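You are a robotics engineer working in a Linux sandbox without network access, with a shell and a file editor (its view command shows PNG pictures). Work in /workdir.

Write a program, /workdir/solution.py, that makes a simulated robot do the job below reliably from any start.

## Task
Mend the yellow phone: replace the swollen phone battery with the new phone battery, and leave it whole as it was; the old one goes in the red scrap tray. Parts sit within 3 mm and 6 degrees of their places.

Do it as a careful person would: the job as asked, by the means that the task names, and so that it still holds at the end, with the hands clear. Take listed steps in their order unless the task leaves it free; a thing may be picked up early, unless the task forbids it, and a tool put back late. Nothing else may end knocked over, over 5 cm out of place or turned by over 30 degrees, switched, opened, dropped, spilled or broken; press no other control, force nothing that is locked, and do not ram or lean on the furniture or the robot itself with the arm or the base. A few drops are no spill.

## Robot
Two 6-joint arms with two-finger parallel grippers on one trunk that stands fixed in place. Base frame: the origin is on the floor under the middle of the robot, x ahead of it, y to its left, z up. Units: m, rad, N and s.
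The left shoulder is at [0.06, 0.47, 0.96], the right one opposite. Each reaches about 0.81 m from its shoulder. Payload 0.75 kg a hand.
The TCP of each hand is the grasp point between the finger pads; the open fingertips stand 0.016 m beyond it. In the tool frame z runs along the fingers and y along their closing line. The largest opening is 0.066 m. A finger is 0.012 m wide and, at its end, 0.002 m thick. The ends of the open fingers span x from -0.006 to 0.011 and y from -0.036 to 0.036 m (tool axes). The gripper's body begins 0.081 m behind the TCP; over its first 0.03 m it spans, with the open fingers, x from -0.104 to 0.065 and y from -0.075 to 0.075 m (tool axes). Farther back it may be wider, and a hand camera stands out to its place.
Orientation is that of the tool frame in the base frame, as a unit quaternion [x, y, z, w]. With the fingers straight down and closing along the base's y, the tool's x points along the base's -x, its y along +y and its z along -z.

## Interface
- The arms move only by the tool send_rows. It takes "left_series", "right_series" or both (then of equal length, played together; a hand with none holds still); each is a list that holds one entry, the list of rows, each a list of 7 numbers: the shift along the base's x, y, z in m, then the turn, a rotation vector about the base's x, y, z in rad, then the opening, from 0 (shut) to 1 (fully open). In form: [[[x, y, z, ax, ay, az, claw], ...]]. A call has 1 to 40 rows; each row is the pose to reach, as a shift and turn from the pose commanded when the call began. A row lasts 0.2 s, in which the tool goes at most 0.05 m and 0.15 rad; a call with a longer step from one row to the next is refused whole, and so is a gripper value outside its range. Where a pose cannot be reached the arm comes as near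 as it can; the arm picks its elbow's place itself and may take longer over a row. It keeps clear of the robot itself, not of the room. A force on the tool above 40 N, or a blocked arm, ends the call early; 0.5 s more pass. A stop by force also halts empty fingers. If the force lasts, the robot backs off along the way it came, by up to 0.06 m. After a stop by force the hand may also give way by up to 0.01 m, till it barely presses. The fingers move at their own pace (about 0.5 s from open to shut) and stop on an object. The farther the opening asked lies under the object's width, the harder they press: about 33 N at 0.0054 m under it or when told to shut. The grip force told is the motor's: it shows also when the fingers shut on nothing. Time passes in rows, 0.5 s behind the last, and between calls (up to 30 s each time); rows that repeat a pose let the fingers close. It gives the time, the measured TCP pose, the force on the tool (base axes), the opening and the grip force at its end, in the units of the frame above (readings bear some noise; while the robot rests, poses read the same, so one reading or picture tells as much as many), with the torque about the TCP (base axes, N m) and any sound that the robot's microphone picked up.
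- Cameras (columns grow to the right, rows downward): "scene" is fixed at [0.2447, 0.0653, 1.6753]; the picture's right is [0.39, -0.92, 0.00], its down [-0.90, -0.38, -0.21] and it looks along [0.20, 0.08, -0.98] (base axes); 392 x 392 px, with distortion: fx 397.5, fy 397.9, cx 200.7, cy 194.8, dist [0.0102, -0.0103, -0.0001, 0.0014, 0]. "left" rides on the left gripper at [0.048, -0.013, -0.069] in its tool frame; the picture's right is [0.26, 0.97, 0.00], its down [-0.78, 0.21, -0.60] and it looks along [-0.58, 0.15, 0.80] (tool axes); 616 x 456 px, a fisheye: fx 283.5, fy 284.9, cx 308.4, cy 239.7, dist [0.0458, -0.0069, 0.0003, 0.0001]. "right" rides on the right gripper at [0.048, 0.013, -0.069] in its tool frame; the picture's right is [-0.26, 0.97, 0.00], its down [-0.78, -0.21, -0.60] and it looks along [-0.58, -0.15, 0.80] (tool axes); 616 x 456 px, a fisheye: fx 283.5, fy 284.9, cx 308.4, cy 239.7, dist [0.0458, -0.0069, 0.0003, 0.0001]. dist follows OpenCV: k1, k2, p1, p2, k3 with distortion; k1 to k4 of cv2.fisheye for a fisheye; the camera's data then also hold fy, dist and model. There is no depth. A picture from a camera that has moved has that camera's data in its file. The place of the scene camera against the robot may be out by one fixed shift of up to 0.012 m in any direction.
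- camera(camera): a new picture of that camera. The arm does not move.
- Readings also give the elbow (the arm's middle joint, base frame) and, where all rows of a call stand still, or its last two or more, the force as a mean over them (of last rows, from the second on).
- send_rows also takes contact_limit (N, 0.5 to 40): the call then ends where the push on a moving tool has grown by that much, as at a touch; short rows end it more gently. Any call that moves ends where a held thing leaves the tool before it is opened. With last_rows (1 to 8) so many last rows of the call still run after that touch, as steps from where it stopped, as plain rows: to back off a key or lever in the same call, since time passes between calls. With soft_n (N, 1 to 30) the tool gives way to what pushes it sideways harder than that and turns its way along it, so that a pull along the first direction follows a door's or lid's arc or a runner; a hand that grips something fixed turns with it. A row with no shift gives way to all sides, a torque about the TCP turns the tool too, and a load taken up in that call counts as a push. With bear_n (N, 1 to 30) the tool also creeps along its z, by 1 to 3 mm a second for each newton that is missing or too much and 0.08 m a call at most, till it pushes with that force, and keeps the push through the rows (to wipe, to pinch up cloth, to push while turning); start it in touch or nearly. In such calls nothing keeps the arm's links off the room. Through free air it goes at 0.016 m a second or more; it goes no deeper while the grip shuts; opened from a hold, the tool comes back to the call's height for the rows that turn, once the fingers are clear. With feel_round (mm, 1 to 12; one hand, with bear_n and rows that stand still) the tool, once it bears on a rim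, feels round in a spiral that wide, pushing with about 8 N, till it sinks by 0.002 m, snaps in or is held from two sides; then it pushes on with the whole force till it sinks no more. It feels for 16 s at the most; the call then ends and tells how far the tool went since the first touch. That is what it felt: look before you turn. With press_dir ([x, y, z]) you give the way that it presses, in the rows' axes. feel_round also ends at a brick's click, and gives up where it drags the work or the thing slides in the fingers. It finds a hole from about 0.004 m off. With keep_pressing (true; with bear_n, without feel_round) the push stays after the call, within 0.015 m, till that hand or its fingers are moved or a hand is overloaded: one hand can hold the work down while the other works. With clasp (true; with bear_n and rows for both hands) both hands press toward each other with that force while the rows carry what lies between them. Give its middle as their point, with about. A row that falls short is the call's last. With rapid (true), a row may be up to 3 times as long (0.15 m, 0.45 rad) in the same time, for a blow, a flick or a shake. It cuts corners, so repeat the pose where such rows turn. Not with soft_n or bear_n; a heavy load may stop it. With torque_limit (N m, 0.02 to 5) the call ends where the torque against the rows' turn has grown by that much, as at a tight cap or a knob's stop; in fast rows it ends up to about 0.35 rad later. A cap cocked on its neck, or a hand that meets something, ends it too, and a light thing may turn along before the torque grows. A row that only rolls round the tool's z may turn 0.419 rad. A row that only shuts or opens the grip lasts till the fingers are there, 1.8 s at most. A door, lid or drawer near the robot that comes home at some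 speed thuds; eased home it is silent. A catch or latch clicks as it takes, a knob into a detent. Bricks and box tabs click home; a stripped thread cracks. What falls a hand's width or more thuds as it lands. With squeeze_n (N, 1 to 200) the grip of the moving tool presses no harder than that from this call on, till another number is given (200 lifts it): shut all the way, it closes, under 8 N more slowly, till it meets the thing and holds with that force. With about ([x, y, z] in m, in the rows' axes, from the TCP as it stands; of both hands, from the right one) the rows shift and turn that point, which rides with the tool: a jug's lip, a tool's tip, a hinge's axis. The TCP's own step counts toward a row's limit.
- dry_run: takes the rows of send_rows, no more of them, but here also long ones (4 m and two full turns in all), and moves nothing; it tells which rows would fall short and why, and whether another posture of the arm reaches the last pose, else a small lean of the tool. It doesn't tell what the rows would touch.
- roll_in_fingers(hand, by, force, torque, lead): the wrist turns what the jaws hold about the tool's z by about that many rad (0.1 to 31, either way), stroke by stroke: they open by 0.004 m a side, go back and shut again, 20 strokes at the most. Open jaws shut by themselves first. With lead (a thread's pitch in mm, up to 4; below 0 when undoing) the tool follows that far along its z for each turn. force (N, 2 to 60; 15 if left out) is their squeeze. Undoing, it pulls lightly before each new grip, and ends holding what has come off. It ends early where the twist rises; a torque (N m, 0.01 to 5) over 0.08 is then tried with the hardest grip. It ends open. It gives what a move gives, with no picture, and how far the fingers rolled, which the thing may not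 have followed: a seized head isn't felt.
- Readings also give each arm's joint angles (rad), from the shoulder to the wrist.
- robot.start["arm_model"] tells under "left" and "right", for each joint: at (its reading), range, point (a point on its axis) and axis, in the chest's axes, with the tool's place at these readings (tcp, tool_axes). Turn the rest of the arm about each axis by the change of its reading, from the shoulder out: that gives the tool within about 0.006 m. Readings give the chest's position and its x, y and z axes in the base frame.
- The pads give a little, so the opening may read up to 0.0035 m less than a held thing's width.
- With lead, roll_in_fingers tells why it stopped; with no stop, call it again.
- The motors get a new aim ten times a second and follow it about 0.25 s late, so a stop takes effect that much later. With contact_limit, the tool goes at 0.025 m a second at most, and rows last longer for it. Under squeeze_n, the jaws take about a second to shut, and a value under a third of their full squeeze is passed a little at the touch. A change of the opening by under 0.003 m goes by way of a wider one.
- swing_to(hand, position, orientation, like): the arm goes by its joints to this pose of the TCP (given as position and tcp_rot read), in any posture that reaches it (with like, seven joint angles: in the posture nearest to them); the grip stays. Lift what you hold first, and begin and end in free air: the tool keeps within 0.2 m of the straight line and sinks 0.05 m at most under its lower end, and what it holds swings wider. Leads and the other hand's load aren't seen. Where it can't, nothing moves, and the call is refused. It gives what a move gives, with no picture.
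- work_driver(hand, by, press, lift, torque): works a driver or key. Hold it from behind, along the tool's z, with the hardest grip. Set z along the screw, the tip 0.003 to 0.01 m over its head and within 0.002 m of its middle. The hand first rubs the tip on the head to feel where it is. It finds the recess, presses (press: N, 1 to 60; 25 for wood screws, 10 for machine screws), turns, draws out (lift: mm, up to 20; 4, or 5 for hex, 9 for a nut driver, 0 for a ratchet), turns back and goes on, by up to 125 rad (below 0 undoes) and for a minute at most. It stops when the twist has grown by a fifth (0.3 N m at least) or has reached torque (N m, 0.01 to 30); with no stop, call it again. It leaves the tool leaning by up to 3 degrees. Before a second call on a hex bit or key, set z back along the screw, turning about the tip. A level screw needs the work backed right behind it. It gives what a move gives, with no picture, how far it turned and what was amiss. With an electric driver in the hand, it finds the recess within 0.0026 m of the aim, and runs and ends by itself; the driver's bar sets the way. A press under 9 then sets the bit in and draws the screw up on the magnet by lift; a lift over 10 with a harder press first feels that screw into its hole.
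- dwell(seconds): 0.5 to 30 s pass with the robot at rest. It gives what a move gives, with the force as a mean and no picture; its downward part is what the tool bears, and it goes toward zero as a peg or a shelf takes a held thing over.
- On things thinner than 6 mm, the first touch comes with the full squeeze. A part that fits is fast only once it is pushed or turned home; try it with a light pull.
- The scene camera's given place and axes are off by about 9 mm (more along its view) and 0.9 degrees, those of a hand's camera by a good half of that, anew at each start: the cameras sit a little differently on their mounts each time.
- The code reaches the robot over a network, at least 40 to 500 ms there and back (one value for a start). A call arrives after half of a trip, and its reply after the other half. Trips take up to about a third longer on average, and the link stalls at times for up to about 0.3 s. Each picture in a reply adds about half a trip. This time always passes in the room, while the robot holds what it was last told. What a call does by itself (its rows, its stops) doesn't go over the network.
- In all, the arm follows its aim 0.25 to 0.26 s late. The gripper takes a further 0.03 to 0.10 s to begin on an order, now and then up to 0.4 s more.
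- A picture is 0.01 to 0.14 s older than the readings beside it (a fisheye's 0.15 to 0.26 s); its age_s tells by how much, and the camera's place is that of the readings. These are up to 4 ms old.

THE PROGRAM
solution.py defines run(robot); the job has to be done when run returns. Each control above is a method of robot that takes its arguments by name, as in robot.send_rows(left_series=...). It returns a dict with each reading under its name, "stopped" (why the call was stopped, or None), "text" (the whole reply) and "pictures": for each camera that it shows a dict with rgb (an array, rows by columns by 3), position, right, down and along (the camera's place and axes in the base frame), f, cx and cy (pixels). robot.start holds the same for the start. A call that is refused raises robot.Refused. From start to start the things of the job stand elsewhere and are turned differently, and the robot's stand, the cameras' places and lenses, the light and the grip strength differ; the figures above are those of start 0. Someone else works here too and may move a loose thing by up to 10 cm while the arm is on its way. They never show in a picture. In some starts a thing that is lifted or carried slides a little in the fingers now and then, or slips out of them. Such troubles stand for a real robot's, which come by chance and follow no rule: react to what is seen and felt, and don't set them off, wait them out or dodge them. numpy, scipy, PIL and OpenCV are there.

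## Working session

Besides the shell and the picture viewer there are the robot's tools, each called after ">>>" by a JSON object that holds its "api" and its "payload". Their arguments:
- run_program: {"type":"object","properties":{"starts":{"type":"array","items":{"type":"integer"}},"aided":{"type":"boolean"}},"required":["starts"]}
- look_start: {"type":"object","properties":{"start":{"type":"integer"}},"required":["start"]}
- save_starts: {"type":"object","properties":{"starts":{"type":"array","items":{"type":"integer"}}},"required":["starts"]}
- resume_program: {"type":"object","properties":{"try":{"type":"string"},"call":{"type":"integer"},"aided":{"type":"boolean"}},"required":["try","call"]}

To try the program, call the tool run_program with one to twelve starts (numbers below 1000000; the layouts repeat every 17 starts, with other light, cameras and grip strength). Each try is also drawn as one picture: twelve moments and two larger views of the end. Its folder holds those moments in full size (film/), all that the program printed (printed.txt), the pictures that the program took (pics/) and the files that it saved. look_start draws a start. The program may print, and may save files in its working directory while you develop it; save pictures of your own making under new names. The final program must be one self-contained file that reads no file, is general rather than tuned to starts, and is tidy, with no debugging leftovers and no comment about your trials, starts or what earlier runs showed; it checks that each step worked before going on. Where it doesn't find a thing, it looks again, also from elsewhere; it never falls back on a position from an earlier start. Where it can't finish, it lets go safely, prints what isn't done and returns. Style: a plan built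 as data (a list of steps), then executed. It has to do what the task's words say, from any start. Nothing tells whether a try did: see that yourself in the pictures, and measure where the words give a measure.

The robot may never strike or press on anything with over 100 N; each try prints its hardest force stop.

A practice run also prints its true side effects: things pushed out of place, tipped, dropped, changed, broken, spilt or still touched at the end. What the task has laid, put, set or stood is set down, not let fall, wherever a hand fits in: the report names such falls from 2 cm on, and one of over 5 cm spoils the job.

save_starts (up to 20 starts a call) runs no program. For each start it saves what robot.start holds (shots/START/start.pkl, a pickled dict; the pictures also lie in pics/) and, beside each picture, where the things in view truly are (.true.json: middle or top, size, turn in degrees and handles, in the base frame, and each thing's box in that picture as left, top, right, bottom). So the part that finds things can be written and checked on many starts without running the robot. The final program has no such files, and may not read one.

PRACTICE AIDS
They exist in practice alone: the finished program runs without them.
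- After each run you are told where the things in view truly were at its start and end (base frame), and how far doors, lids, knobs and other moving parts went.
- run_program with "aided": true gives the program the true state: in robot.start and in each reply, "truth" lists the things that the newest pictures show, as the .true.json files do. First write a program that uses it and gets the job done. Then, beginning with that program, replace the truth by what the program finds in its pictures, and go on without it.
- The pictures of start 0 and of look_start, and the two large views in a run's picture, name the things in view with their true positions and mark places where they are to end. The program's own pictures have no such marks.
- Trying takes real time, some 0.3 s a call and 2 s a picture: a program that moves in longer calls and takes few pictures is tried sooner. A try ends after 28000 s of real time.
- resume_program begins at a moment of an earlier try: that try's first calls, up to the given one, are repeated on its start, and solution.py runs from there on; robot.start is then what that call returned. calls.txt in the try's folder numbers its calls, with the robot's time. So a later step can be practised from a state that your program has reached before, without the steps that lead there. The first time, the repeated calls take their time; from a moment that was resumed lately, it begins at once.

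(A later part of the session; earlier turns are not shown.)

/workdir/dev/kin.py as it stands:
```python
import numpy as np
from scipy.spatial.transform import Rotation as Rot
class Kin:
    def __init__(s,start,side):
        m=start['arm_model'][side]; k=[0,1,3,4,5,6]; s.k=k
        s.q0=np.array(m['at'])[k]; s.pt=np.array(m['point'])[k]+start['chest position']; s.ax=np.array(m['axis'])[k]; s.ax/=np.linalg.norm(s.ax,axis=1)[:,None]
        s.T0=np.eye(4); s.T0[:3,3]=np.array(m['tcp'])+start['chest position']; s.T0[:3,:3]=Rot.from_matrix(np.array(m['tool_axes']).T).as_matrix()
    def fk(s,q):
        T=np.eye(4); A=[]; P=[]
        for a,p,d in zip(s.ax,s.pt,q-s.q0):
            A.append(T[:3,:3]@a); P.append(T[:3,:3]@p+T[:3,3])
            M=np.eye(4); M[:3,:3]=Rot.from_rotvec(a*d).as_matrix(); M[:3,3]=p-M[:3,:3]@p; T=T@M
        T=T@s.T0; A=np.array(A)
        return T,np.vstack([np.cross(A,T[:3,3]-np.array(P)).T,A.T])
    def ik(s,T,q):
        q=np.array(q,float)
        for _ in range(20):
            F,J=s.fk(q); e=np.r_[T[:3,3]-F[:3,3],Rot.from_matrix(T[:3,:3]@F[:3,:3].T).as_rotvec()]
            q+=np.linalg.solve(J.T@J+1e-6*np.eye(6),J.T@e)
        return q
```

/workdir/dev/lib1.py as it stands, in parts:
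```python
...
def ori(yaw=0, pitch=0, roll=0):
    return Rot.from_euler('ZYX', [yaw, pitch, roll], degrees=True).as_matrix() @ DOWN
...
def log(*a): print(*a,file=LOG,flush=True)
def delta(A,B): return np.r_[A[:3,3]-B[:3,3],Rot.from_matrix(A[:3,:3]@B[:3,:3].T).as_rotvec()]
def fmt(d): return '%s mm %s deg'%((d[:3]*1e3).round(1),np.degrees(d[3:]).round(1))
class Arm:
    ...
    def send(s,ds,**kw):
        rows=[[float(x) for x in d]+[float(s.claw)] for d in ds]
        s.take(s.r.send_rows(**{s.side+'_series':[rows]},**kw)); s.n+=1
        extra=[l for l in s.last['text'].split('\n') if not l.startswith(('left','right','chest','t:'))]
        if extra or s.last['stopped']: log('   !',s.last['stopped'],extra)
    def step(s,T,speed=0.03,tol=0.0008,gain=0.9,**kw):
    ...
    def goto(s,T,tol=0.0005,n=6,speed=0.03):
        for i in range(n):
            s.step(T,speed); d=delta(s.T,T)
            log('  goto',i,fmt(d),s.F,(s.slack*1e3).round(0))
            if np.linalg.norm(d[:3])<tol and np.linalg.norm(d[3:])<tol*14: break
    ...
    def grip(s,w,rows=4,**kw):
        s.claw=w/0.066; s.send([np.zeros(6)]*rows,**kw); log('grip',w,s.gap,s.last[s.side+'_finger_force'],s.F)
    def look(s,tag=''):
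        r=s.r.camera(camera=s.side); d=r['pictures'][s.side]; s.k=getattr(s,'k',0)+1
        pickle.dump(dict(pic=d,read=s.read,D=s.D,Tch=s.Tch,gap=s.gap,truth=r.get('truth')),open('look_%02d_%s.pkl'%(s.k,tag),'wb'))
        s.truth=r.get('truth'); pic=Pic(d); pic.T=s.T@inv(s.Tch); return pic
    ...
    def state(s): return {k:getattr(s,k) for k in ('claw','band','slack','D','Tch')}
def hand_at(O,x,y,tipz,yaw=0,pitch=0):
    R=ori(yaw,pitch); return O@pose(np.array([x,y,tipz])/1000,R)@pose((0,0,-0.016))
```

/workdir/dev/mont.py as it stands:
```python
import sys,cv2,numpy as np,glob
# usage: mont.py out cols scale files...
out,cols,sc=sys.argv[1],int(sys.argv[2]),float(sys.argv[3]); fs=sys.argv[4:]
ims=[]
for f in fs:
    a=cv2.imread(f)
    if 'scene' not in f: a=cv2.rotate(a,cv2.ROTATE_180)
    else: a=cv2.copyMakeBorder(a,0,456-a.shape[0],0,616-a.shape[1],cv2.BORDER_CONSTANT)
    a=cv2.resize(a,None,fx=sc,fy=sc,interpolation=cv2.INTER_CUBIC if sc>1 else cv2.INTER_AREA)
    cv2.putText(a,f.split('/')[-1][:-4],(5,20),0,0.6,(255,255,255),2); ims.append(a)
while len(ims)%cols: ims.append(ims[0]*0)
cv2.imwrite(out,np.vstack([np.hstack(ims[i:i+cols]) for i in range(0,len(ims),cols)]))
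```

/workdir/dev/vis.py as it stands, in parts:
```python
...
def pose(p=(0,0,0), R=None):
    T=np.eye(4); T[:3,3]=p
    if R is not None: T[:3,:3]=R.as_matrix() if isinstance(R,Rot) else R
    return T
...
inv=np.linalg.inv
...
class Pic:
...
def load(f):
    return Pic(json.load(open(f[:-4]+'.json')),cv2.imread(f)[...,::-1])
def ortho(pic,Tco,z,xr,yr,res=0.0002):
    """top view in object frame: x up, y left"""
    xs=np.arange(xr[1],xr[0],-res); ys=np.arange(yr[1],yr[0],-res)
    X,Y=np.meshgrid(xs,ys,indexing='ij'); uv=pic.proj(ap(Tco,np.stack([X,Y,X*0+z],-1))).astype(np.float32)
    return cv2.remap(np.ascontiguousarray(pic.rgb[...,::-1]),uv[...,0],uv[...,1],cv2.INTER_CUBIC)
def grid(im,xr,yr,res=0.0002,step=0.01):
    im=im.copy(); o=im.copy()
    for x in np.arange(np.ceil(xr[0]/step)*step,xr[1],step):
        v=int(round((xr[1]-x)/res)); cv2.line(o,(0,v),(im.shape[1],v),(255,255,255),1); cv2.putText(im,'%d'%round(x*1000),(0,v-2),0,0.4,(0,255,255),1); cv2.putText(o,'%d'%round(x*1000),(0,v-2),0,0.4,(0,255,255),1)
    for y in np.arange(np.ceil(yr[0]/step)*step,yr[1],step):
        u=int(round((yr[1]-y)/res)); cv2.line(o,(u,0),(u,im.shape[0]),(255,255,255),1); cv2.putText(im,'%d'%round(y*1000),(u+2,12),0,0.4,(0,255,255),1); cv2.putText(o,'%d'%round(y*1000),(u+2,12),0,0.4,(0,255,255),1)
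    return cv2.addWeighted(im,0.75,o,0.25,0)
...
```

View /workdir/w/a.png

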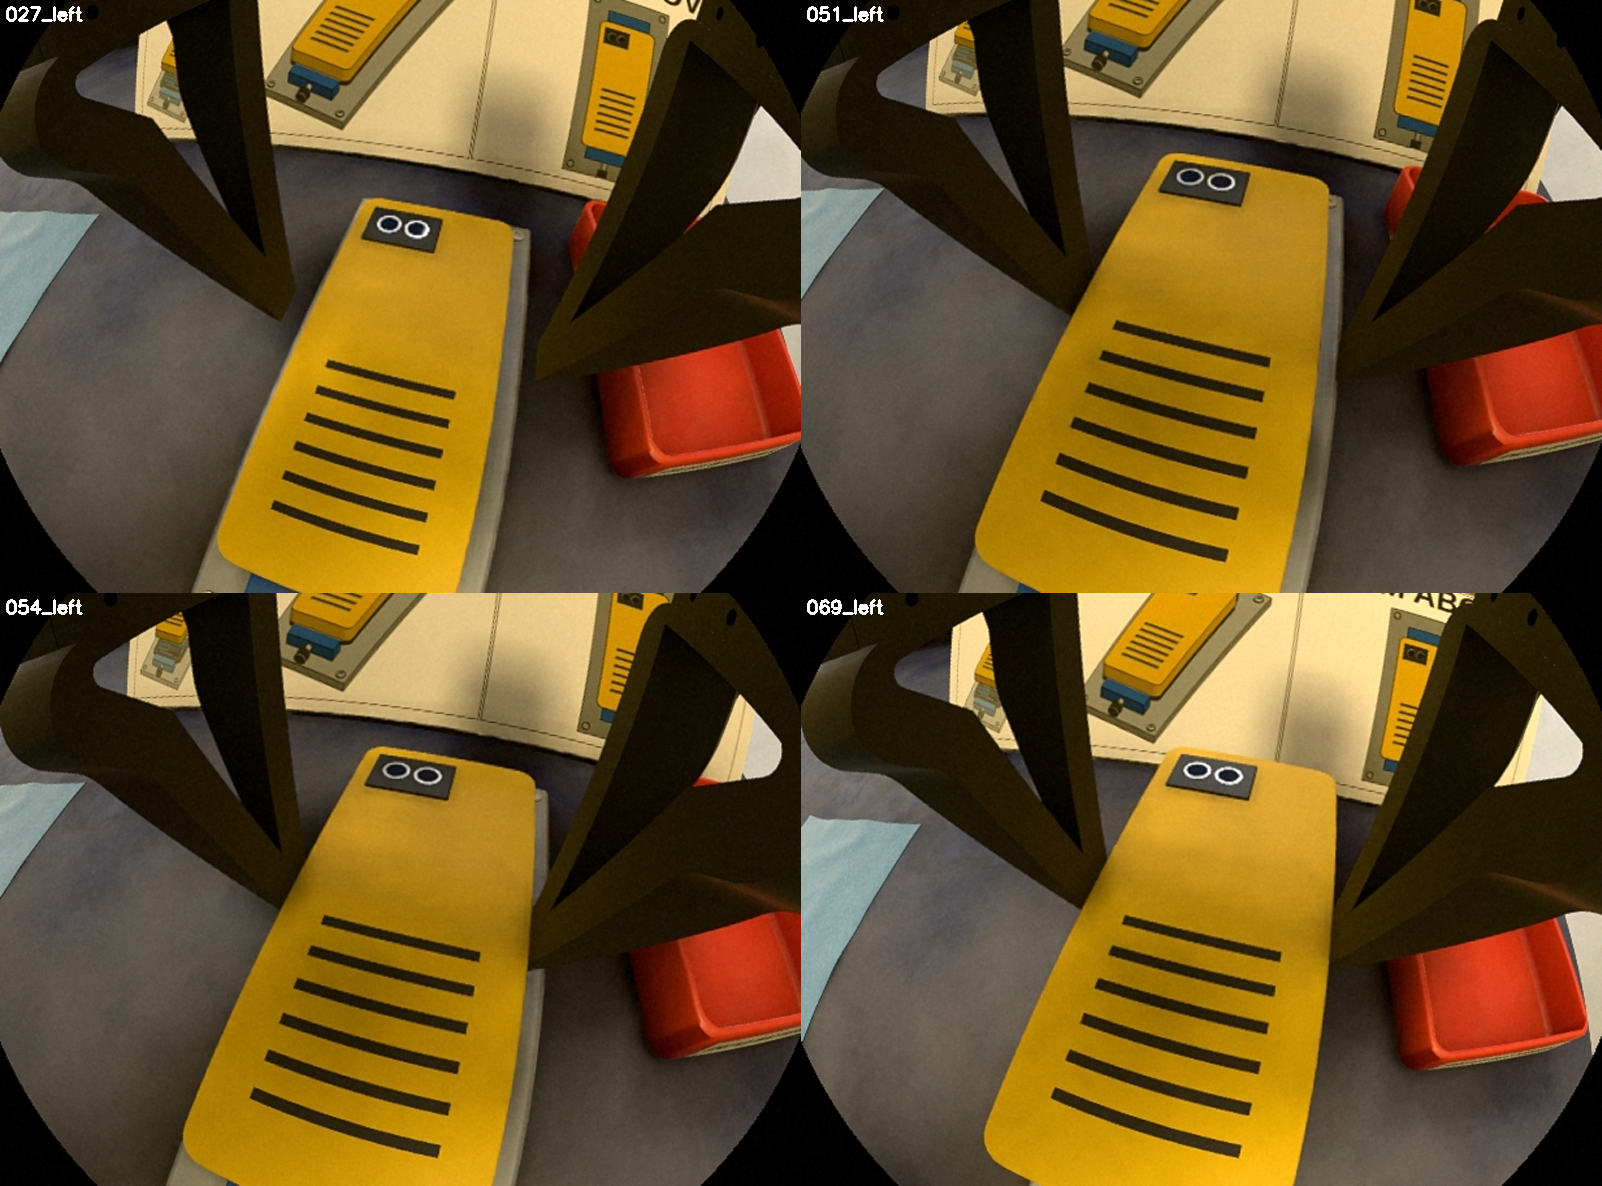

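```bash
cd /workdir; cat > dev/e3.py <<'EOF'
def run(robot):
    st=pickle.load(open('/workdir/shots/0/start.pkl','rb'))
    log(list(robot.start))
    robot.start=robot.dwell(seconds=0.5)
    L = Arm(robot, 'left', st); S,O=pickle.load(open('/workdir/runs/008_start0/state.pkl','rb')); L.__dict__.update(S); L.band=L.band*0.6; L.slack*=0
    L.goto(hand_at(O,0,0,40),n=1)
    L.goto(hand_at(O,0,130,40),n=1); L.look('a')
    L.goto(hand_at(O,0,130,-18),n=2)
    for k in range(7):
        L.send([np.array([0,0,-0.003,0,0,0])]*2); log(k,fmt(delta(L.T,hand_at(O,0,130,0))),L.F,L.gap)
    L.look('down'); L.grip(0.066); L.goto(hand_at(O,0,130,40),n=1)
    for a in [(0,0,60),(0,0,25),(20,0,5),(-10,0,5),(-40,0,5),(0,30,10,-90),(0,10,25,-90),(20,25,10,-45)]:
        L.goto(hand_at(O,*a),n=2); L.look('in')
    log(L.truth)
    L.goto(hand_at(O,0,0,40),n=1)
EOF
cat dev/lib1.py dev/e3.py > solution.py
```

```text
(no output)
```

>>> {"api": "resume_program", "payload": {"try": "runs/008_start0", "call": 57, "aided": true}}

```text
start 0: the program ran to its end; ended at 128 s after 41 calls; force stops 0; side effects: none; picture: runs/009_start0/film.png
truly, at the start (base frame, m): new phone battery middle [0.376, 0.052, 0.778], turned -84.0 degrees; phone back cover middle [0.495, 0.188, 0.787], turned -90.0 degrees; red scrap tray top [0.544, 0.072, 0.764], turned -80.0 degrees; battery rest middle [0.376, 0.052, 0.767], turned -84.0 degrees; red scrap tray middle [0.544, 0.072, 0.774], turned -80.0 degrees; microfibre cloth middle [0.447, 0.482, 0.761], its own corners [[0.548, 0.402, 0.761], [0.529, 0.578, 0.761], [0.352, 0.56, 0.761], [0.371, 0.384, 0.761]], 100% lying open; phone repair leaflet middle [0.724, 0.233, 0.893], turned -90.0 degrees
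truly, at the end (base frame, m): new phone battery middle [0.376, 0.052, 0.778], turned -84.0 degrees; charging coil plate middle [0.484, 0.188, 0.784], turned -90.0 degrees; battery connector middle [0.517, 0.188, 0.787], turned -90.0 degrees; phone back cover middle [0.497, 0.316, 0.767], turned -90.0 degrees; swollen phone battery middle [0.484, 0.188, 0.783], turned -90.0 degrees; red scrap tray top [0.544, 0.072, 0.764], turned -80.0 degrees; red scrap tray middle [0.544, 0.072, 0.774], turned -80.0 degrees; battery rest middle [0.376, 0.052, 0.767], turned -84.0 degrees; phone repair leaflet middle [0.724, 0.233, 0.893], turned -90.0 degrees; microfibre cloth middle [0.447, 0.482, 0.761], its own corners [[0.548, 0.402, 0.761], [0.529, 0.578, 0.761], [0.352, 0.56, 0.761], [0.371, 0.384, 0.761]], 100% lying open
```

```bash
cd /workdir; D=$(ls -d runs/* | tail -1); echo $D; cat $D/log.txt | grep -v goto; F=($(ls $D/pics/*_left.png)); python3 dev/mont.py w/a.png 2 1.4 ${F[@]: -8:4};  python3 dev/mont.py w/b.png 2 1.4 ${F[@]: -4}
```

```text
runs/009_start0
['stopped', 'text', 't', 'left_position', 'left_tcp_rot', 'left_ft_force', 'left_wrist_torque', 'left_finger_gap', 'left_finger_force', 'left_joint angles', 'left_elbow', 'right_position', 'right_tcp_rot', 'right_ft_force', 'right_wrist_torque', 'right_finger_gap', 'right_finger_force', 'right_joint angles', 'right_elbow', 'chest position', 'chest axes', 'taken', 'truth', 'pictures', 'arm_model']
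0 [ -1.8   0.3 -21.8] mm [ 0.   0.3 -0.1] deg [-2.   0.   0.5] 0.0568
1 [ -1.6   0.3 -24.6] mm [ 0.   0.3 -0.1] deg [-1.4  0.5  1.2] 0.0568
2 [ -1.2   0.3 -27.4] mm [ 0.   0.2 -0.1] deg [-1.3  0.5  1.7] 0.0568
3 [  0.3  -0.5 -28. ] mm [-0.1 -0.2 -0.1] deg [-1.1  0.   3.5] 0.0568
4 [  0.6  -0.5 -28.8] mm [-0.1 -0.3 -0.1] deg [-2.   0.7  8.1] 0.0568
5 [  0.8  -0.6 -28.9] mm [-0.1 -0.3 -0.1] deg [-3.6  1.6 12.8] 0.0568
6 [  1.3  -0.6 -28.9] mm [-0.2 -0.5 -0.1] deg [-3.4  1.2 15.1] 0.0568
grip 0.066 0.066 0.1 [-0.4  0.7 -0.3]
[{'name': 'new phone battery', 'centre': [0.376, 0.052, 0.778], 'size': [0.04, 0.062, 0.007], 'yaw': -84.0, 'tilt': 0, 'foot_top_z': [0.775, 0.782]}, {'name': 'charging coil plate', 'centre': [0.484, 0.188, 0.784], 'size': [0.049, 0.03, 0.009], 'yaw': -90.0, 'tilt': 0, 'foot_top_z': [0.78, 0.789]}, {'name': 'battery connector', 'centre': [0.517, 0.188, 0.787], 'size': [0.024, 0.021, 0.008], 'yaw': -90.0, 'tilt': 0, 'foot_top_z': [0.783, 0.791]}, {'name': 'phone back cover', 'centre': [0.497, 0.316, 0.767], 'size': [0.058, 0.128, 0.015], 'yaw': -90.0, 'tilt': 0, 'foot_top_z': [0.76, 0.775]}, {'name': 'swollen phone battery', 'centre': [0.484, 0.188, 0.783], 'size': [0.04, 0.062, 0.007], 'yaw': -90.0, 'tilt': 0, 'foot_top_z': [0.78, 0.787]}, {'name': 'red scrap tray', 'top': [0.544, 0.072, 0.764], 'size': [0.086, 0.109], 'yaw': -80.0}, {'name': 'red scrap tray', 'centre': [0.544, 0.072, 0.774], 'size': [0.092, 0.115, 0.028], 'yaw': -80.0, 'tilt': 0, 'foot_top_z': [0.76, 0.788]}, {'name': 'phone repair leaflet', 'centre': [0.724, 0.233, 0.893], 'size': [0.42, 0.193, 0.265], 'yaw': -90.0, 'tilt': 0, 'foot_top_z': [0.76, 1.025]}, {'name': 'battery rest', 'centre': [0.376, 0.052, 0.767], 'size': [0.06, 0.084, 0.015], 'yaw': -84.0, 'tilt': 0, 'foot_top_z': [0.76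, 0.775]}, {'name': 'microfibre cloth', 'centre': [0.447, 0.482, 0.761], 'corners': [[0.352, 0.56, 0.761], [0.371, 0.384, 0.761], [0.548, 0.402, 0.761], [0.529, 0.578, 0.761]], 'top_z': 0.762, 'own_corners': [[0.548, 0.402, 0.761], [0.529, 0.578, 0.761], [0.352, 0.56, 0.761], [0.371, 0.384, 0.761]], 'lies_open': 1.0}]
```

View /workdir/w/a.png

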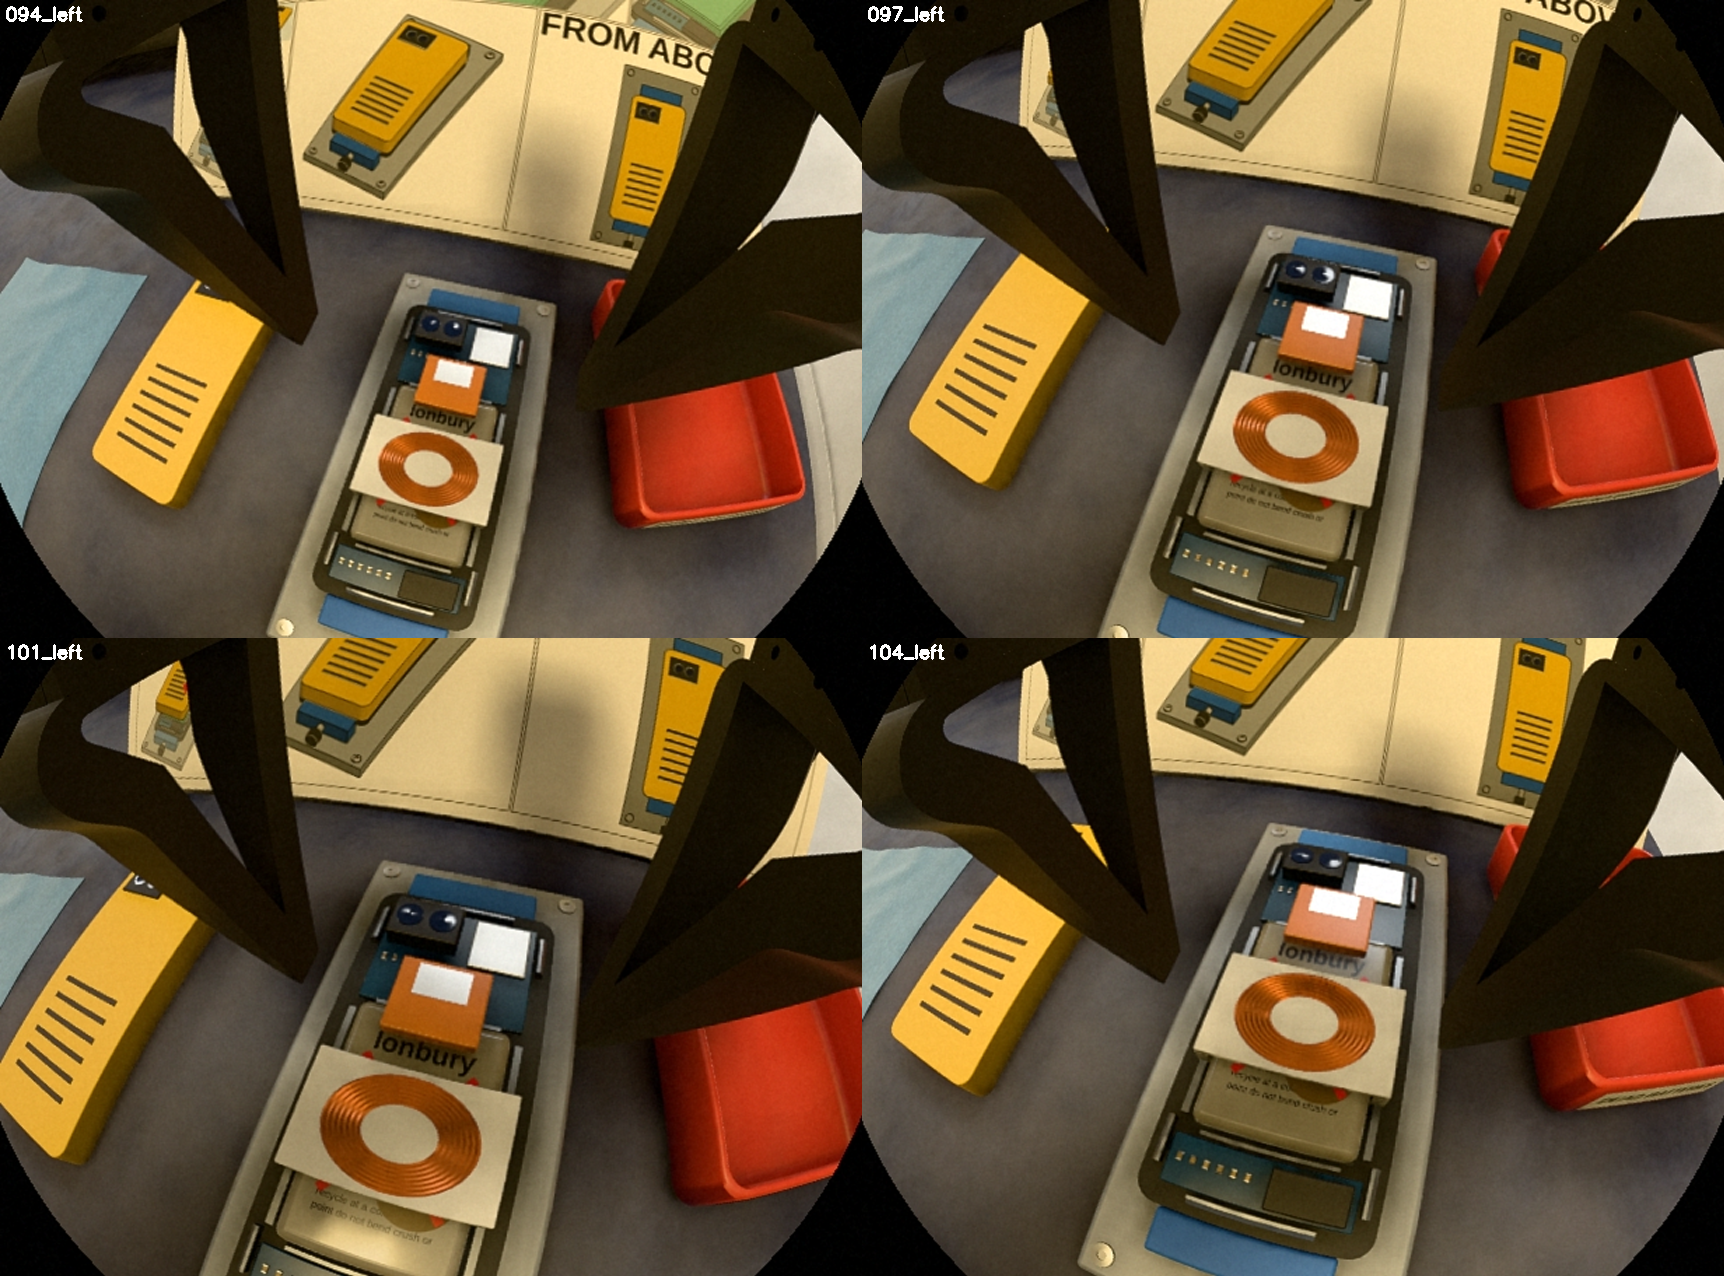

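View /workdir/w/b.png

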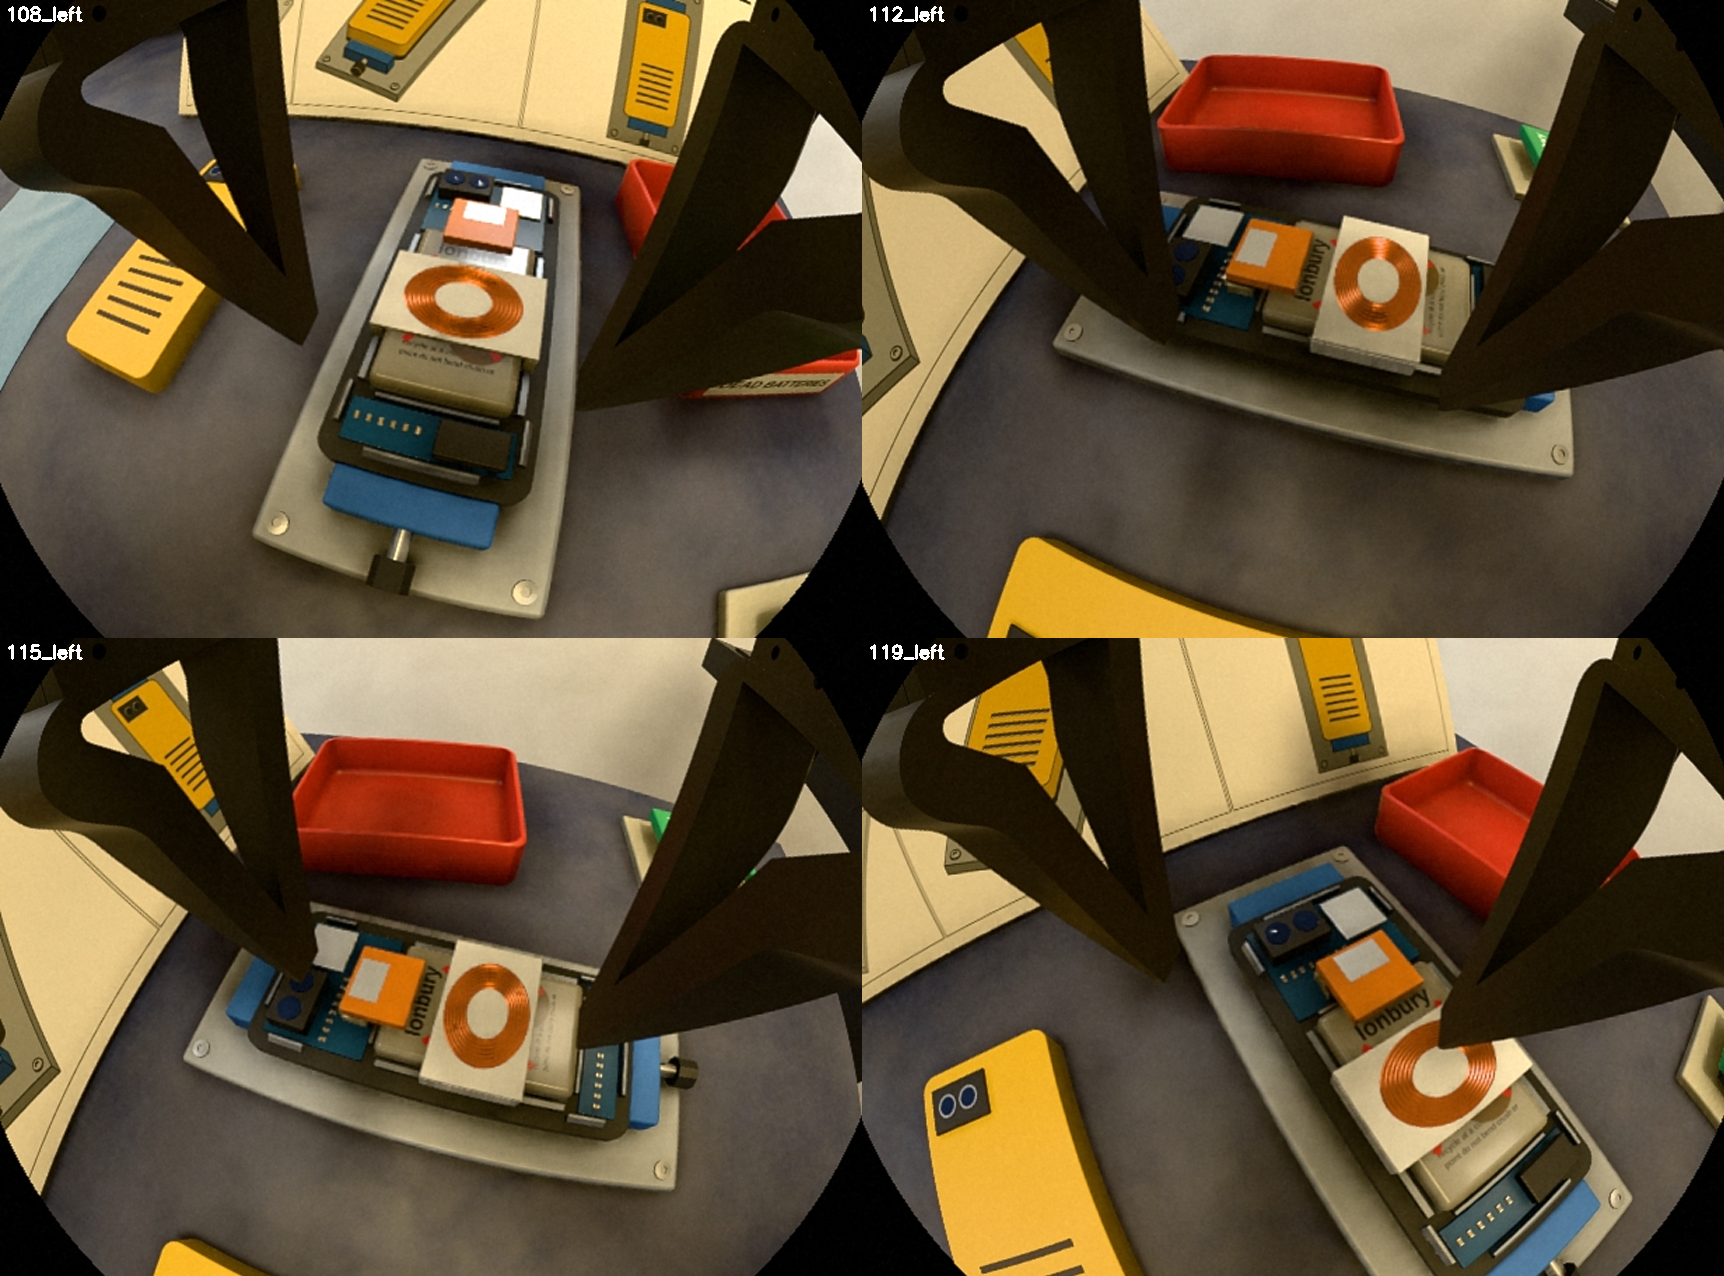

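```bash
cd /workdir; cat > dev/m3.py <<'EOF'
import sys; sys.path.insert(0,'dev')
from vis import *
import glob,pickle
S,O=pickle.load(open('runs/008_start0/state.pkl','rb')); Ph=O@pose((0,0,-0.015))
def loadlook(f):
    d=pickle.load(open(f,'rb')); pic=Pic(d['pic']); pic.T=d['read']@d['D']@inv(d['Tch']); pic.d=d; return pic
pics=[loadlook(f) for f in sorted(glob.glob('runs/009_start0/look_*_in.pkl'))]
Ts=[inv(p.T)@Ph for p in pics]
if __name__=='__main__':
    xr=(-0.105,0.105); yr=(-0.05,0.05)
    cv2.imwrite('w/a.png',np.hstack([grid(ortho(pics[i],Ts[i],z,xr,yr),xr,yr) for i,z in ((0,-0.012),(4,-0.012),(6,-0.012))]))
    xr=(-0.07,0.07); yr=(-0.035,0.035)
    cv2.imwrite('w/b.png',np.hstack([grid(ortho(pics[i],Ts[i],z,xr,yr,0.000125),xr,yr,0.000125) for i,z in ((1,0.002),(2,0.002),(3,0.009))]))
EOF
python3 dev/m3.py
```

```text
(no output)
```

View /workdir/w/a.png

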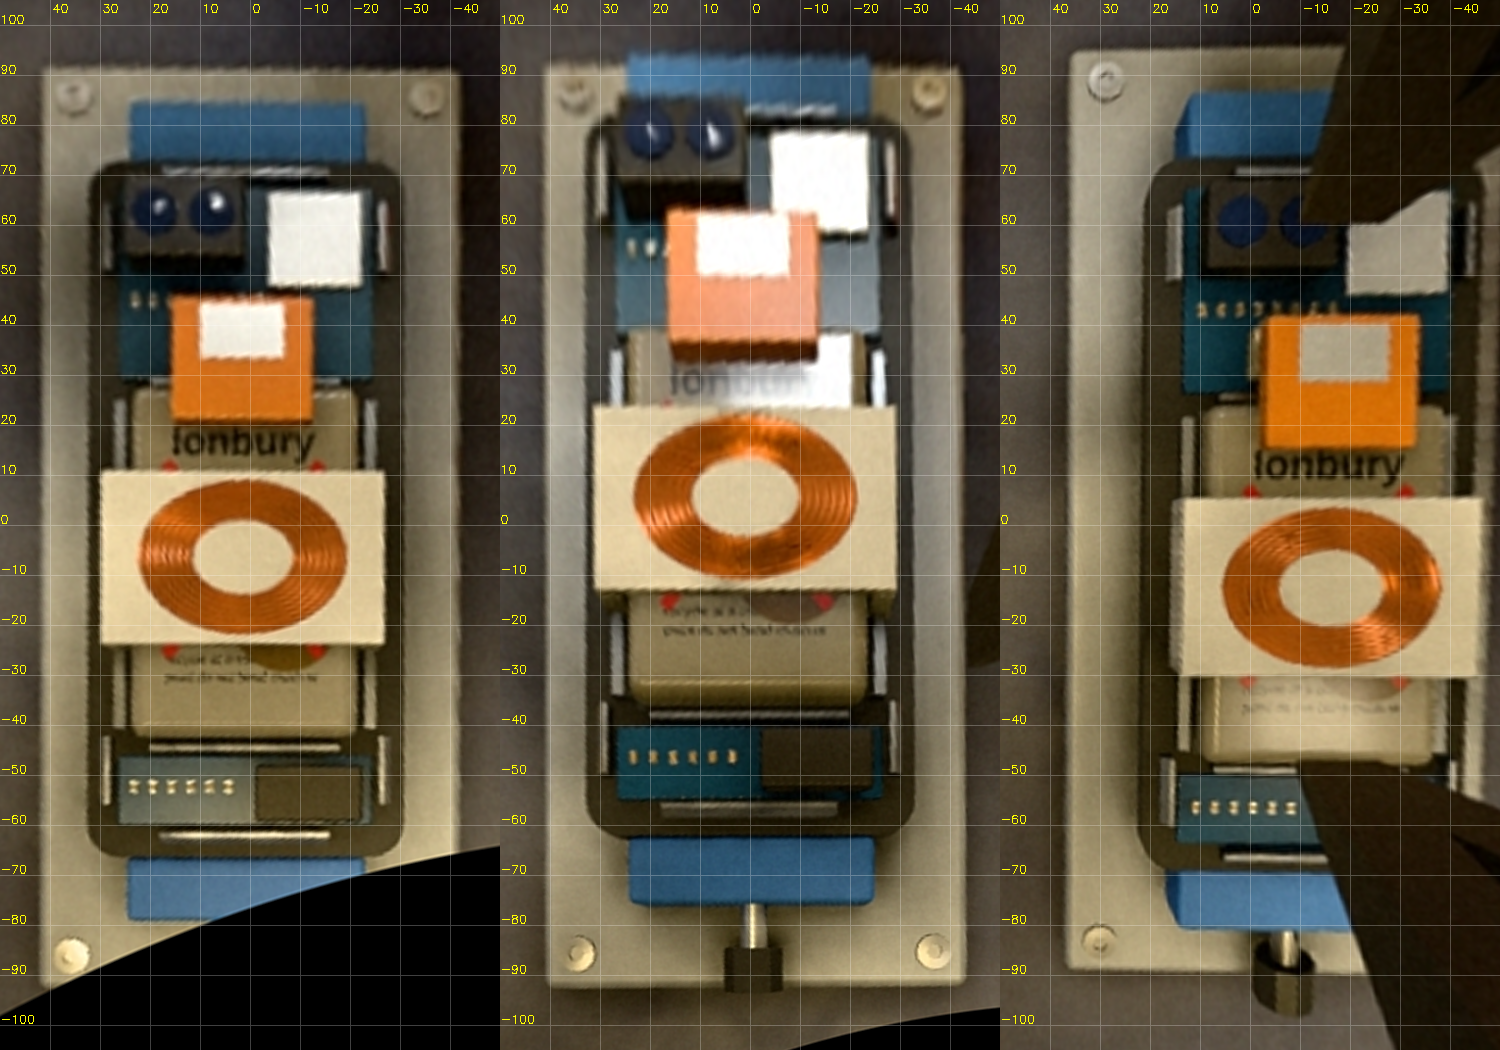

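View /workdir/w/b.png

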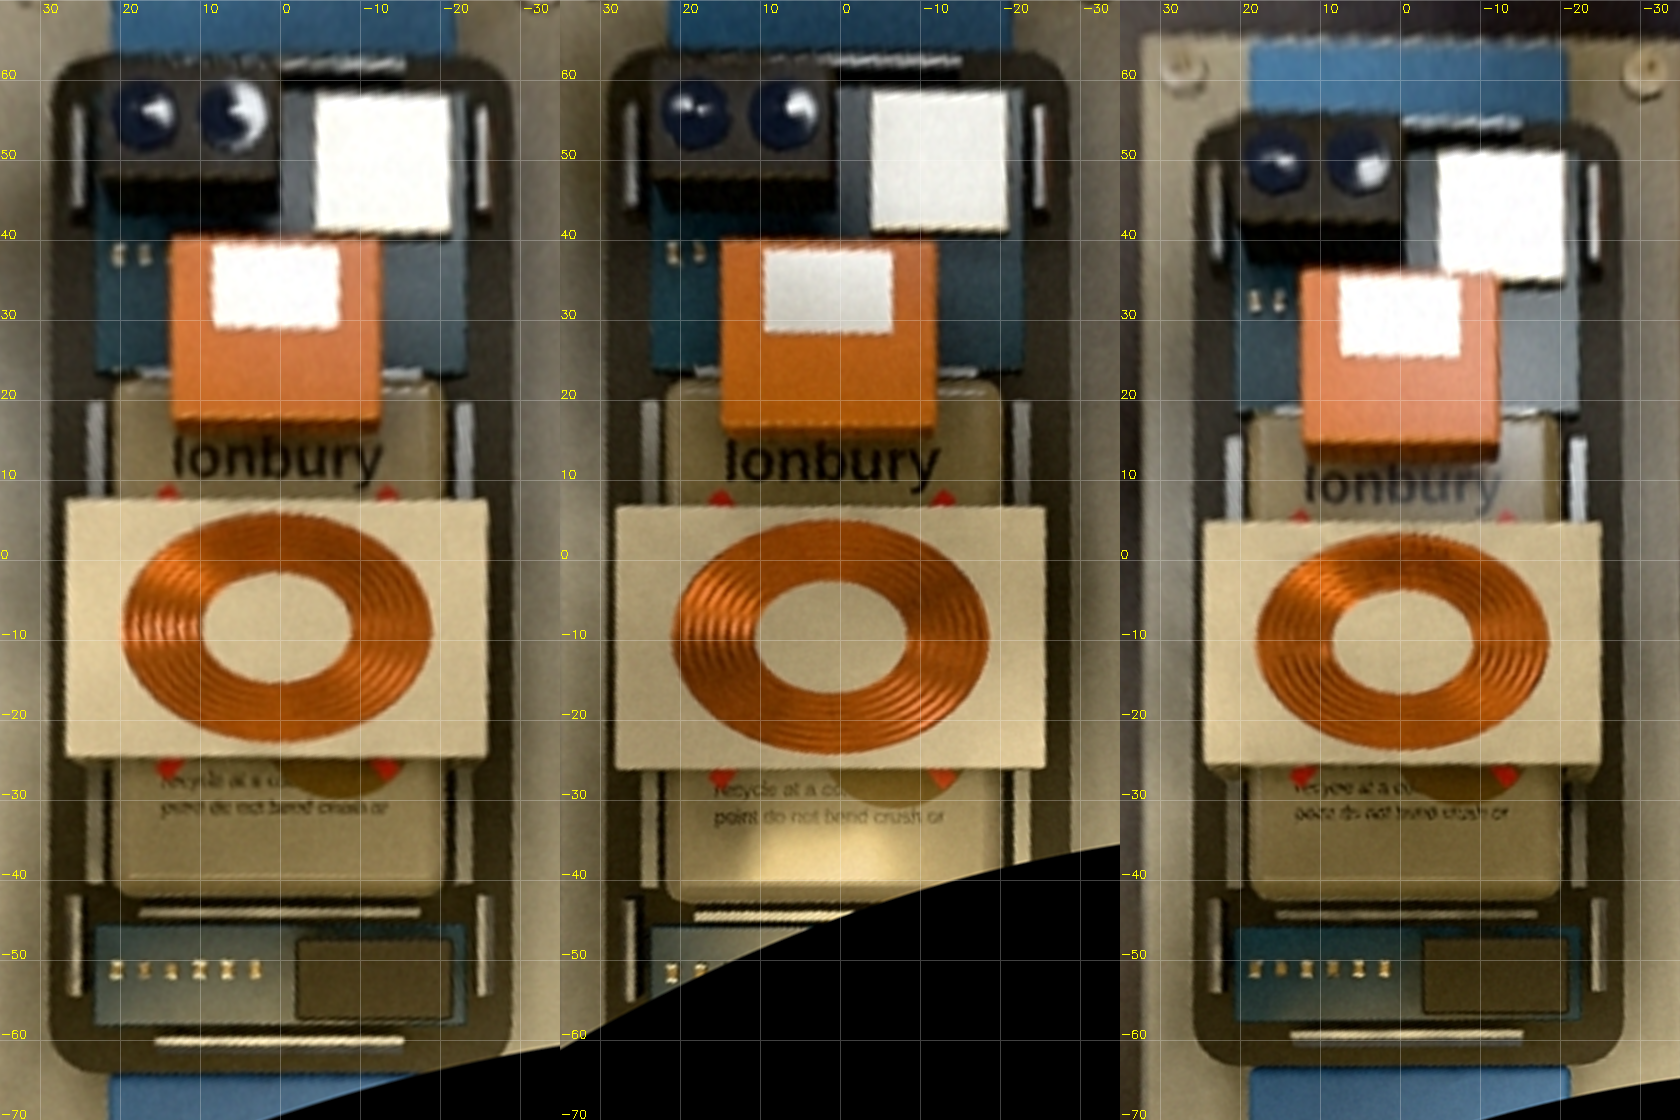

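```bash
cd /workdir; cat > dev/e4.py <<'EOF'
def run(robot):
    L = Arm(robot, 'left'); R = Arm(robot, 'right')
    R.step(pose([0.3, -0.2, 1.0], ori()))
    C=L.read.copy(); out=[]
    def go(T,n,hold):
        nonlocal C
        d=delta(T,C); L.send([d*(i+1)/n for i in range(n)]+[d]*hold); C=T
    T0=pose([0.495,0.15,0.85],ori()); go(T0,14,1)
    q0=L.K.ik(T0,L.q); qc=q0.copy(); rng=np.random.default_rng(1)
    sc=np.array([4,12,12,4,4,4])*1e-3
    for k in range(110):
        qc=qc+sc*rng.normal(size=6)*rng.choice([0.3,1.5],size=6)-0.15*(qc-q0)
        n=1 if k<55 else 4
        go(L.K.fk(qc)[0],n,1)
        out.append(dict(qc=qc.copy(),q=L.q.copy(),j=np.array(L.last['left_joint angles'])[L.K.k],read=L.read,F=L.F,tq=L.tq,J=L.J,n=n))
    pickle.dump(out,open('id.pkl','wb'))
EOF
cat dev/lib1.py dev/e4.py > solution.py
```

```text
(no output)
```

>>> {"api": "run_program", "payload": {"starts": [0,1,2,3], "aided": true}}

```text
start 0: the program ran to its end; ended at 165 s after 112 calls; force stops 0; side effects: none; picture: runs/010_start0/film.png
truly, at the start (base frame, m): new phone battery middle [0.376, 0.052, 0.778], turned -84.0 degrees; phone back cover middle [0.495, 0.188, 0.787], turned -90.0 degrees; red scrap tray top [0.544, 0.072, 0.764], turned -80.0 degrees; battery rest middle [0.376, 0.052, 0.767], turned -84.0 degrees; red scrap tray middle [0.544, 0.072, 0.774], turned -80.0 degrees; microfibre cloth middle [0.447, 0.482, 0.761], its own corners [[0.548, 0.402, 0.761], [0.529, 0.578, 0.761], [0.352, 0.56, 0.761], [0.371, 0.384, 0.761]], 100% lying open; phone repair leaflet middle [0.724, 0.233, 0.893], turned -90.0 degrees
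truly, at the end (base frame, m): new phone battery middle [0.376, 0.052, 0.778], turned -84.0 degrees; phone back cover middle [0.495, 0.188, 0.787], turned -90.0 degrees; red scrap tray top [0.544, 0.072, 0.764], turned -80.0 degrees; red scrap tray middle [0.544, 0.072, 0.774], turned -80.0 degrees; battery rest middle [0.376, 0.052, 0.767], turned -84.0 degrees; phone repair leaflet middle [0.724, 0.233, 0.893], turned -90.0 degrees; microfibre cloth middle [0.447, 0.482, 0.761], its own corners [[0.548, 0.402, 0.761], [0.529, 0.578, 0.761], [0.352, 0.56, 0.761], [0.371, 0.384, 0.761]], 100% lying open

start 1: the program ran to its end; ended at 147 s after 112 calls; force stops 0; side effects: none; picture: runs/010_start1/film.png
truly, at the start (base frame, m): new phone battery middle [0.403, 0.015, 0.778], turned -116.0 degrees; phone back cover middle [0.495, 0.138, 0.787], turned -90.0 degrees; red scrap tray top [0.545, 0.008, 0.764], turned -90.0 degrees; battery rest middle [0.403, 0.015, 0.767], turned -116.0 degrees; red scrap tray middle [0.545, 0.008, 0.774], turned -90.0 degrees; microfibre cloth middle [0.447, 0.432, 0.761], its own corners [[0.548, 0.352, 0.761], [0.529, 0.528, 0.761], [0.352, 0.51, 0.761], [0.371, 0.334, 0.761]], 100% lying open; phone repair leaflet middle [0.736, 0.227, 0.893], turned -96.0 degrees
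truly, at the end (base frame, m): new phone battery middle [0.403, 0.015, 0.778], turned -116.0 degrees; phone back cover middle [0.495, 0.138, 0.787], turned -90.0 degrees; red scrap tray top [0.545, 0.008, 0.764], turned -90.0 degrees; red scrap tray middle [0.545, 0.008, 0.774], turned -90.0 degrees; battery rest middle [0.403, 0.015, 0.767], turned -116.0 degrees; phone repair leaflet middle [0.736, 0.227, 0.893], turned -96.0 degrees; microfibre cloth middle [0.447, 0.432, 0.761], its own corners [[0.548, 0.352, 0.761], [0.529, 0.528, 0.761], [0.352, 0.51, 0.761], [0.371, 0.334, 0.761]], 100% lying open

start 2: the program ran to its end; ended at 182 s after 112 calls; force stops 0; side effects: none; picture: runs/010_start2/film.png
truly, at the start (base frame, m): new phone battery middle [0.377, -0.011, 0.778], turned -87.0 degrees; phone back cover middle [0.495, 0.138, 0.787], turned -90.0 degrees; red scrap tray top [0.541, 0.004, 0.764], turned -93.0 degrees; battery rest middle [0.377, -0.011, 0.767], turned -87.0 degrees; red scrap tray middle [0.541, 0.004, 0.774], turned -93.0 degrees; microfibre cloth middle [0.447, 0.432, 0.761], its own corners [[0.547, 0.352, 0.761], [0.528, 0.528, 0.761], [0.352, 0.51, 0.761], [0.371, 0.334, 0.761]], 100% lying open
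truly, at the end (base frame, m): new phone battery middle [0.377, -0.011, 0.778], turned -87.0 degrees; phone back cover middle [0.495, 0.138, 0.787], turned -90.0 degrees; red scrap tray top [0.541, 0.004, 0.764], turned -93.0 degrees; red scrap tray middle [0.541, 0.004, 0.774], turned -93.0 degrees; battery rest middle [0.377, -0.011, 0.767], turned -87.0 degrees; phone repair leaflet middle [0.758, 0.216, 0.893], turned -87.0 degrees; microfibre cloth middle [0.447, 0.432, 0.761], its own corners [[0.547, 0.352, 0.761], [0.528, 0.528, 0.761], [0.352, 0.51, 0.761], [0.371, 0.334, 0.761]], 100% lying open

start 3: the program ran to its end; ended at 146 s after 112 calls; force stops 0; side effects: none; picture: runs/010_start3/film.png
truly, at the start (base frame, m): new phone battery middle [0.377, 0.029, 0.778], turned -91.0 degrees; phone back cover middle [0.495, 0.138, 0.787], turned -90.0 degrees; red scrap tray top [0.548, 0.031, 0.764], turned -78.0 degrees; battery rest middle [0.377, 0.029, 0.767], turned -91.0 degrees; microfibre cloth middle [0.447, 0.432, 0.761], its own corners [[0.547, 0.352, 0.761], [0.528, 0.528, 0.761], [0.352, 0.51, 0.761], [0.371, 0.334, 0.761]], 100% lying open; red scrap tray middle [0.548, 0.031, 0.774], turned -78.0 degrees; phone repair leaflet middle [0.739, 0.201, 0.893], turned -88.0 degrees
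truly, at the end (base frame, m): new phone battery middle [0.377, 0.029, 0.778], turned -91.0 degrees; phone back cover middle [0.495, 0.138, 0.787], turned -90.0 degrees; red scrap tray top [0.548, 0.031, 0.764], turned -78.0 degrees; red scrap tray middle [0.548, 0.031, 0.774], turned -78.0 degrees; battery rest middle [0.377, 0.029, 0.767], turned -91.0 degrees; phone repair leaflet middle [0.739, 0.201, 0.893], turned -88.0 degrees; microfibre cloth middle [0.447, 0.432, 0.761], its own corners [[0.547, 0.352, 0.761], [0.528, 0.528, 0.761], [0.352, 0.51, 0.761], [0.371, 0.334, 0.761]], 100% lying open
```

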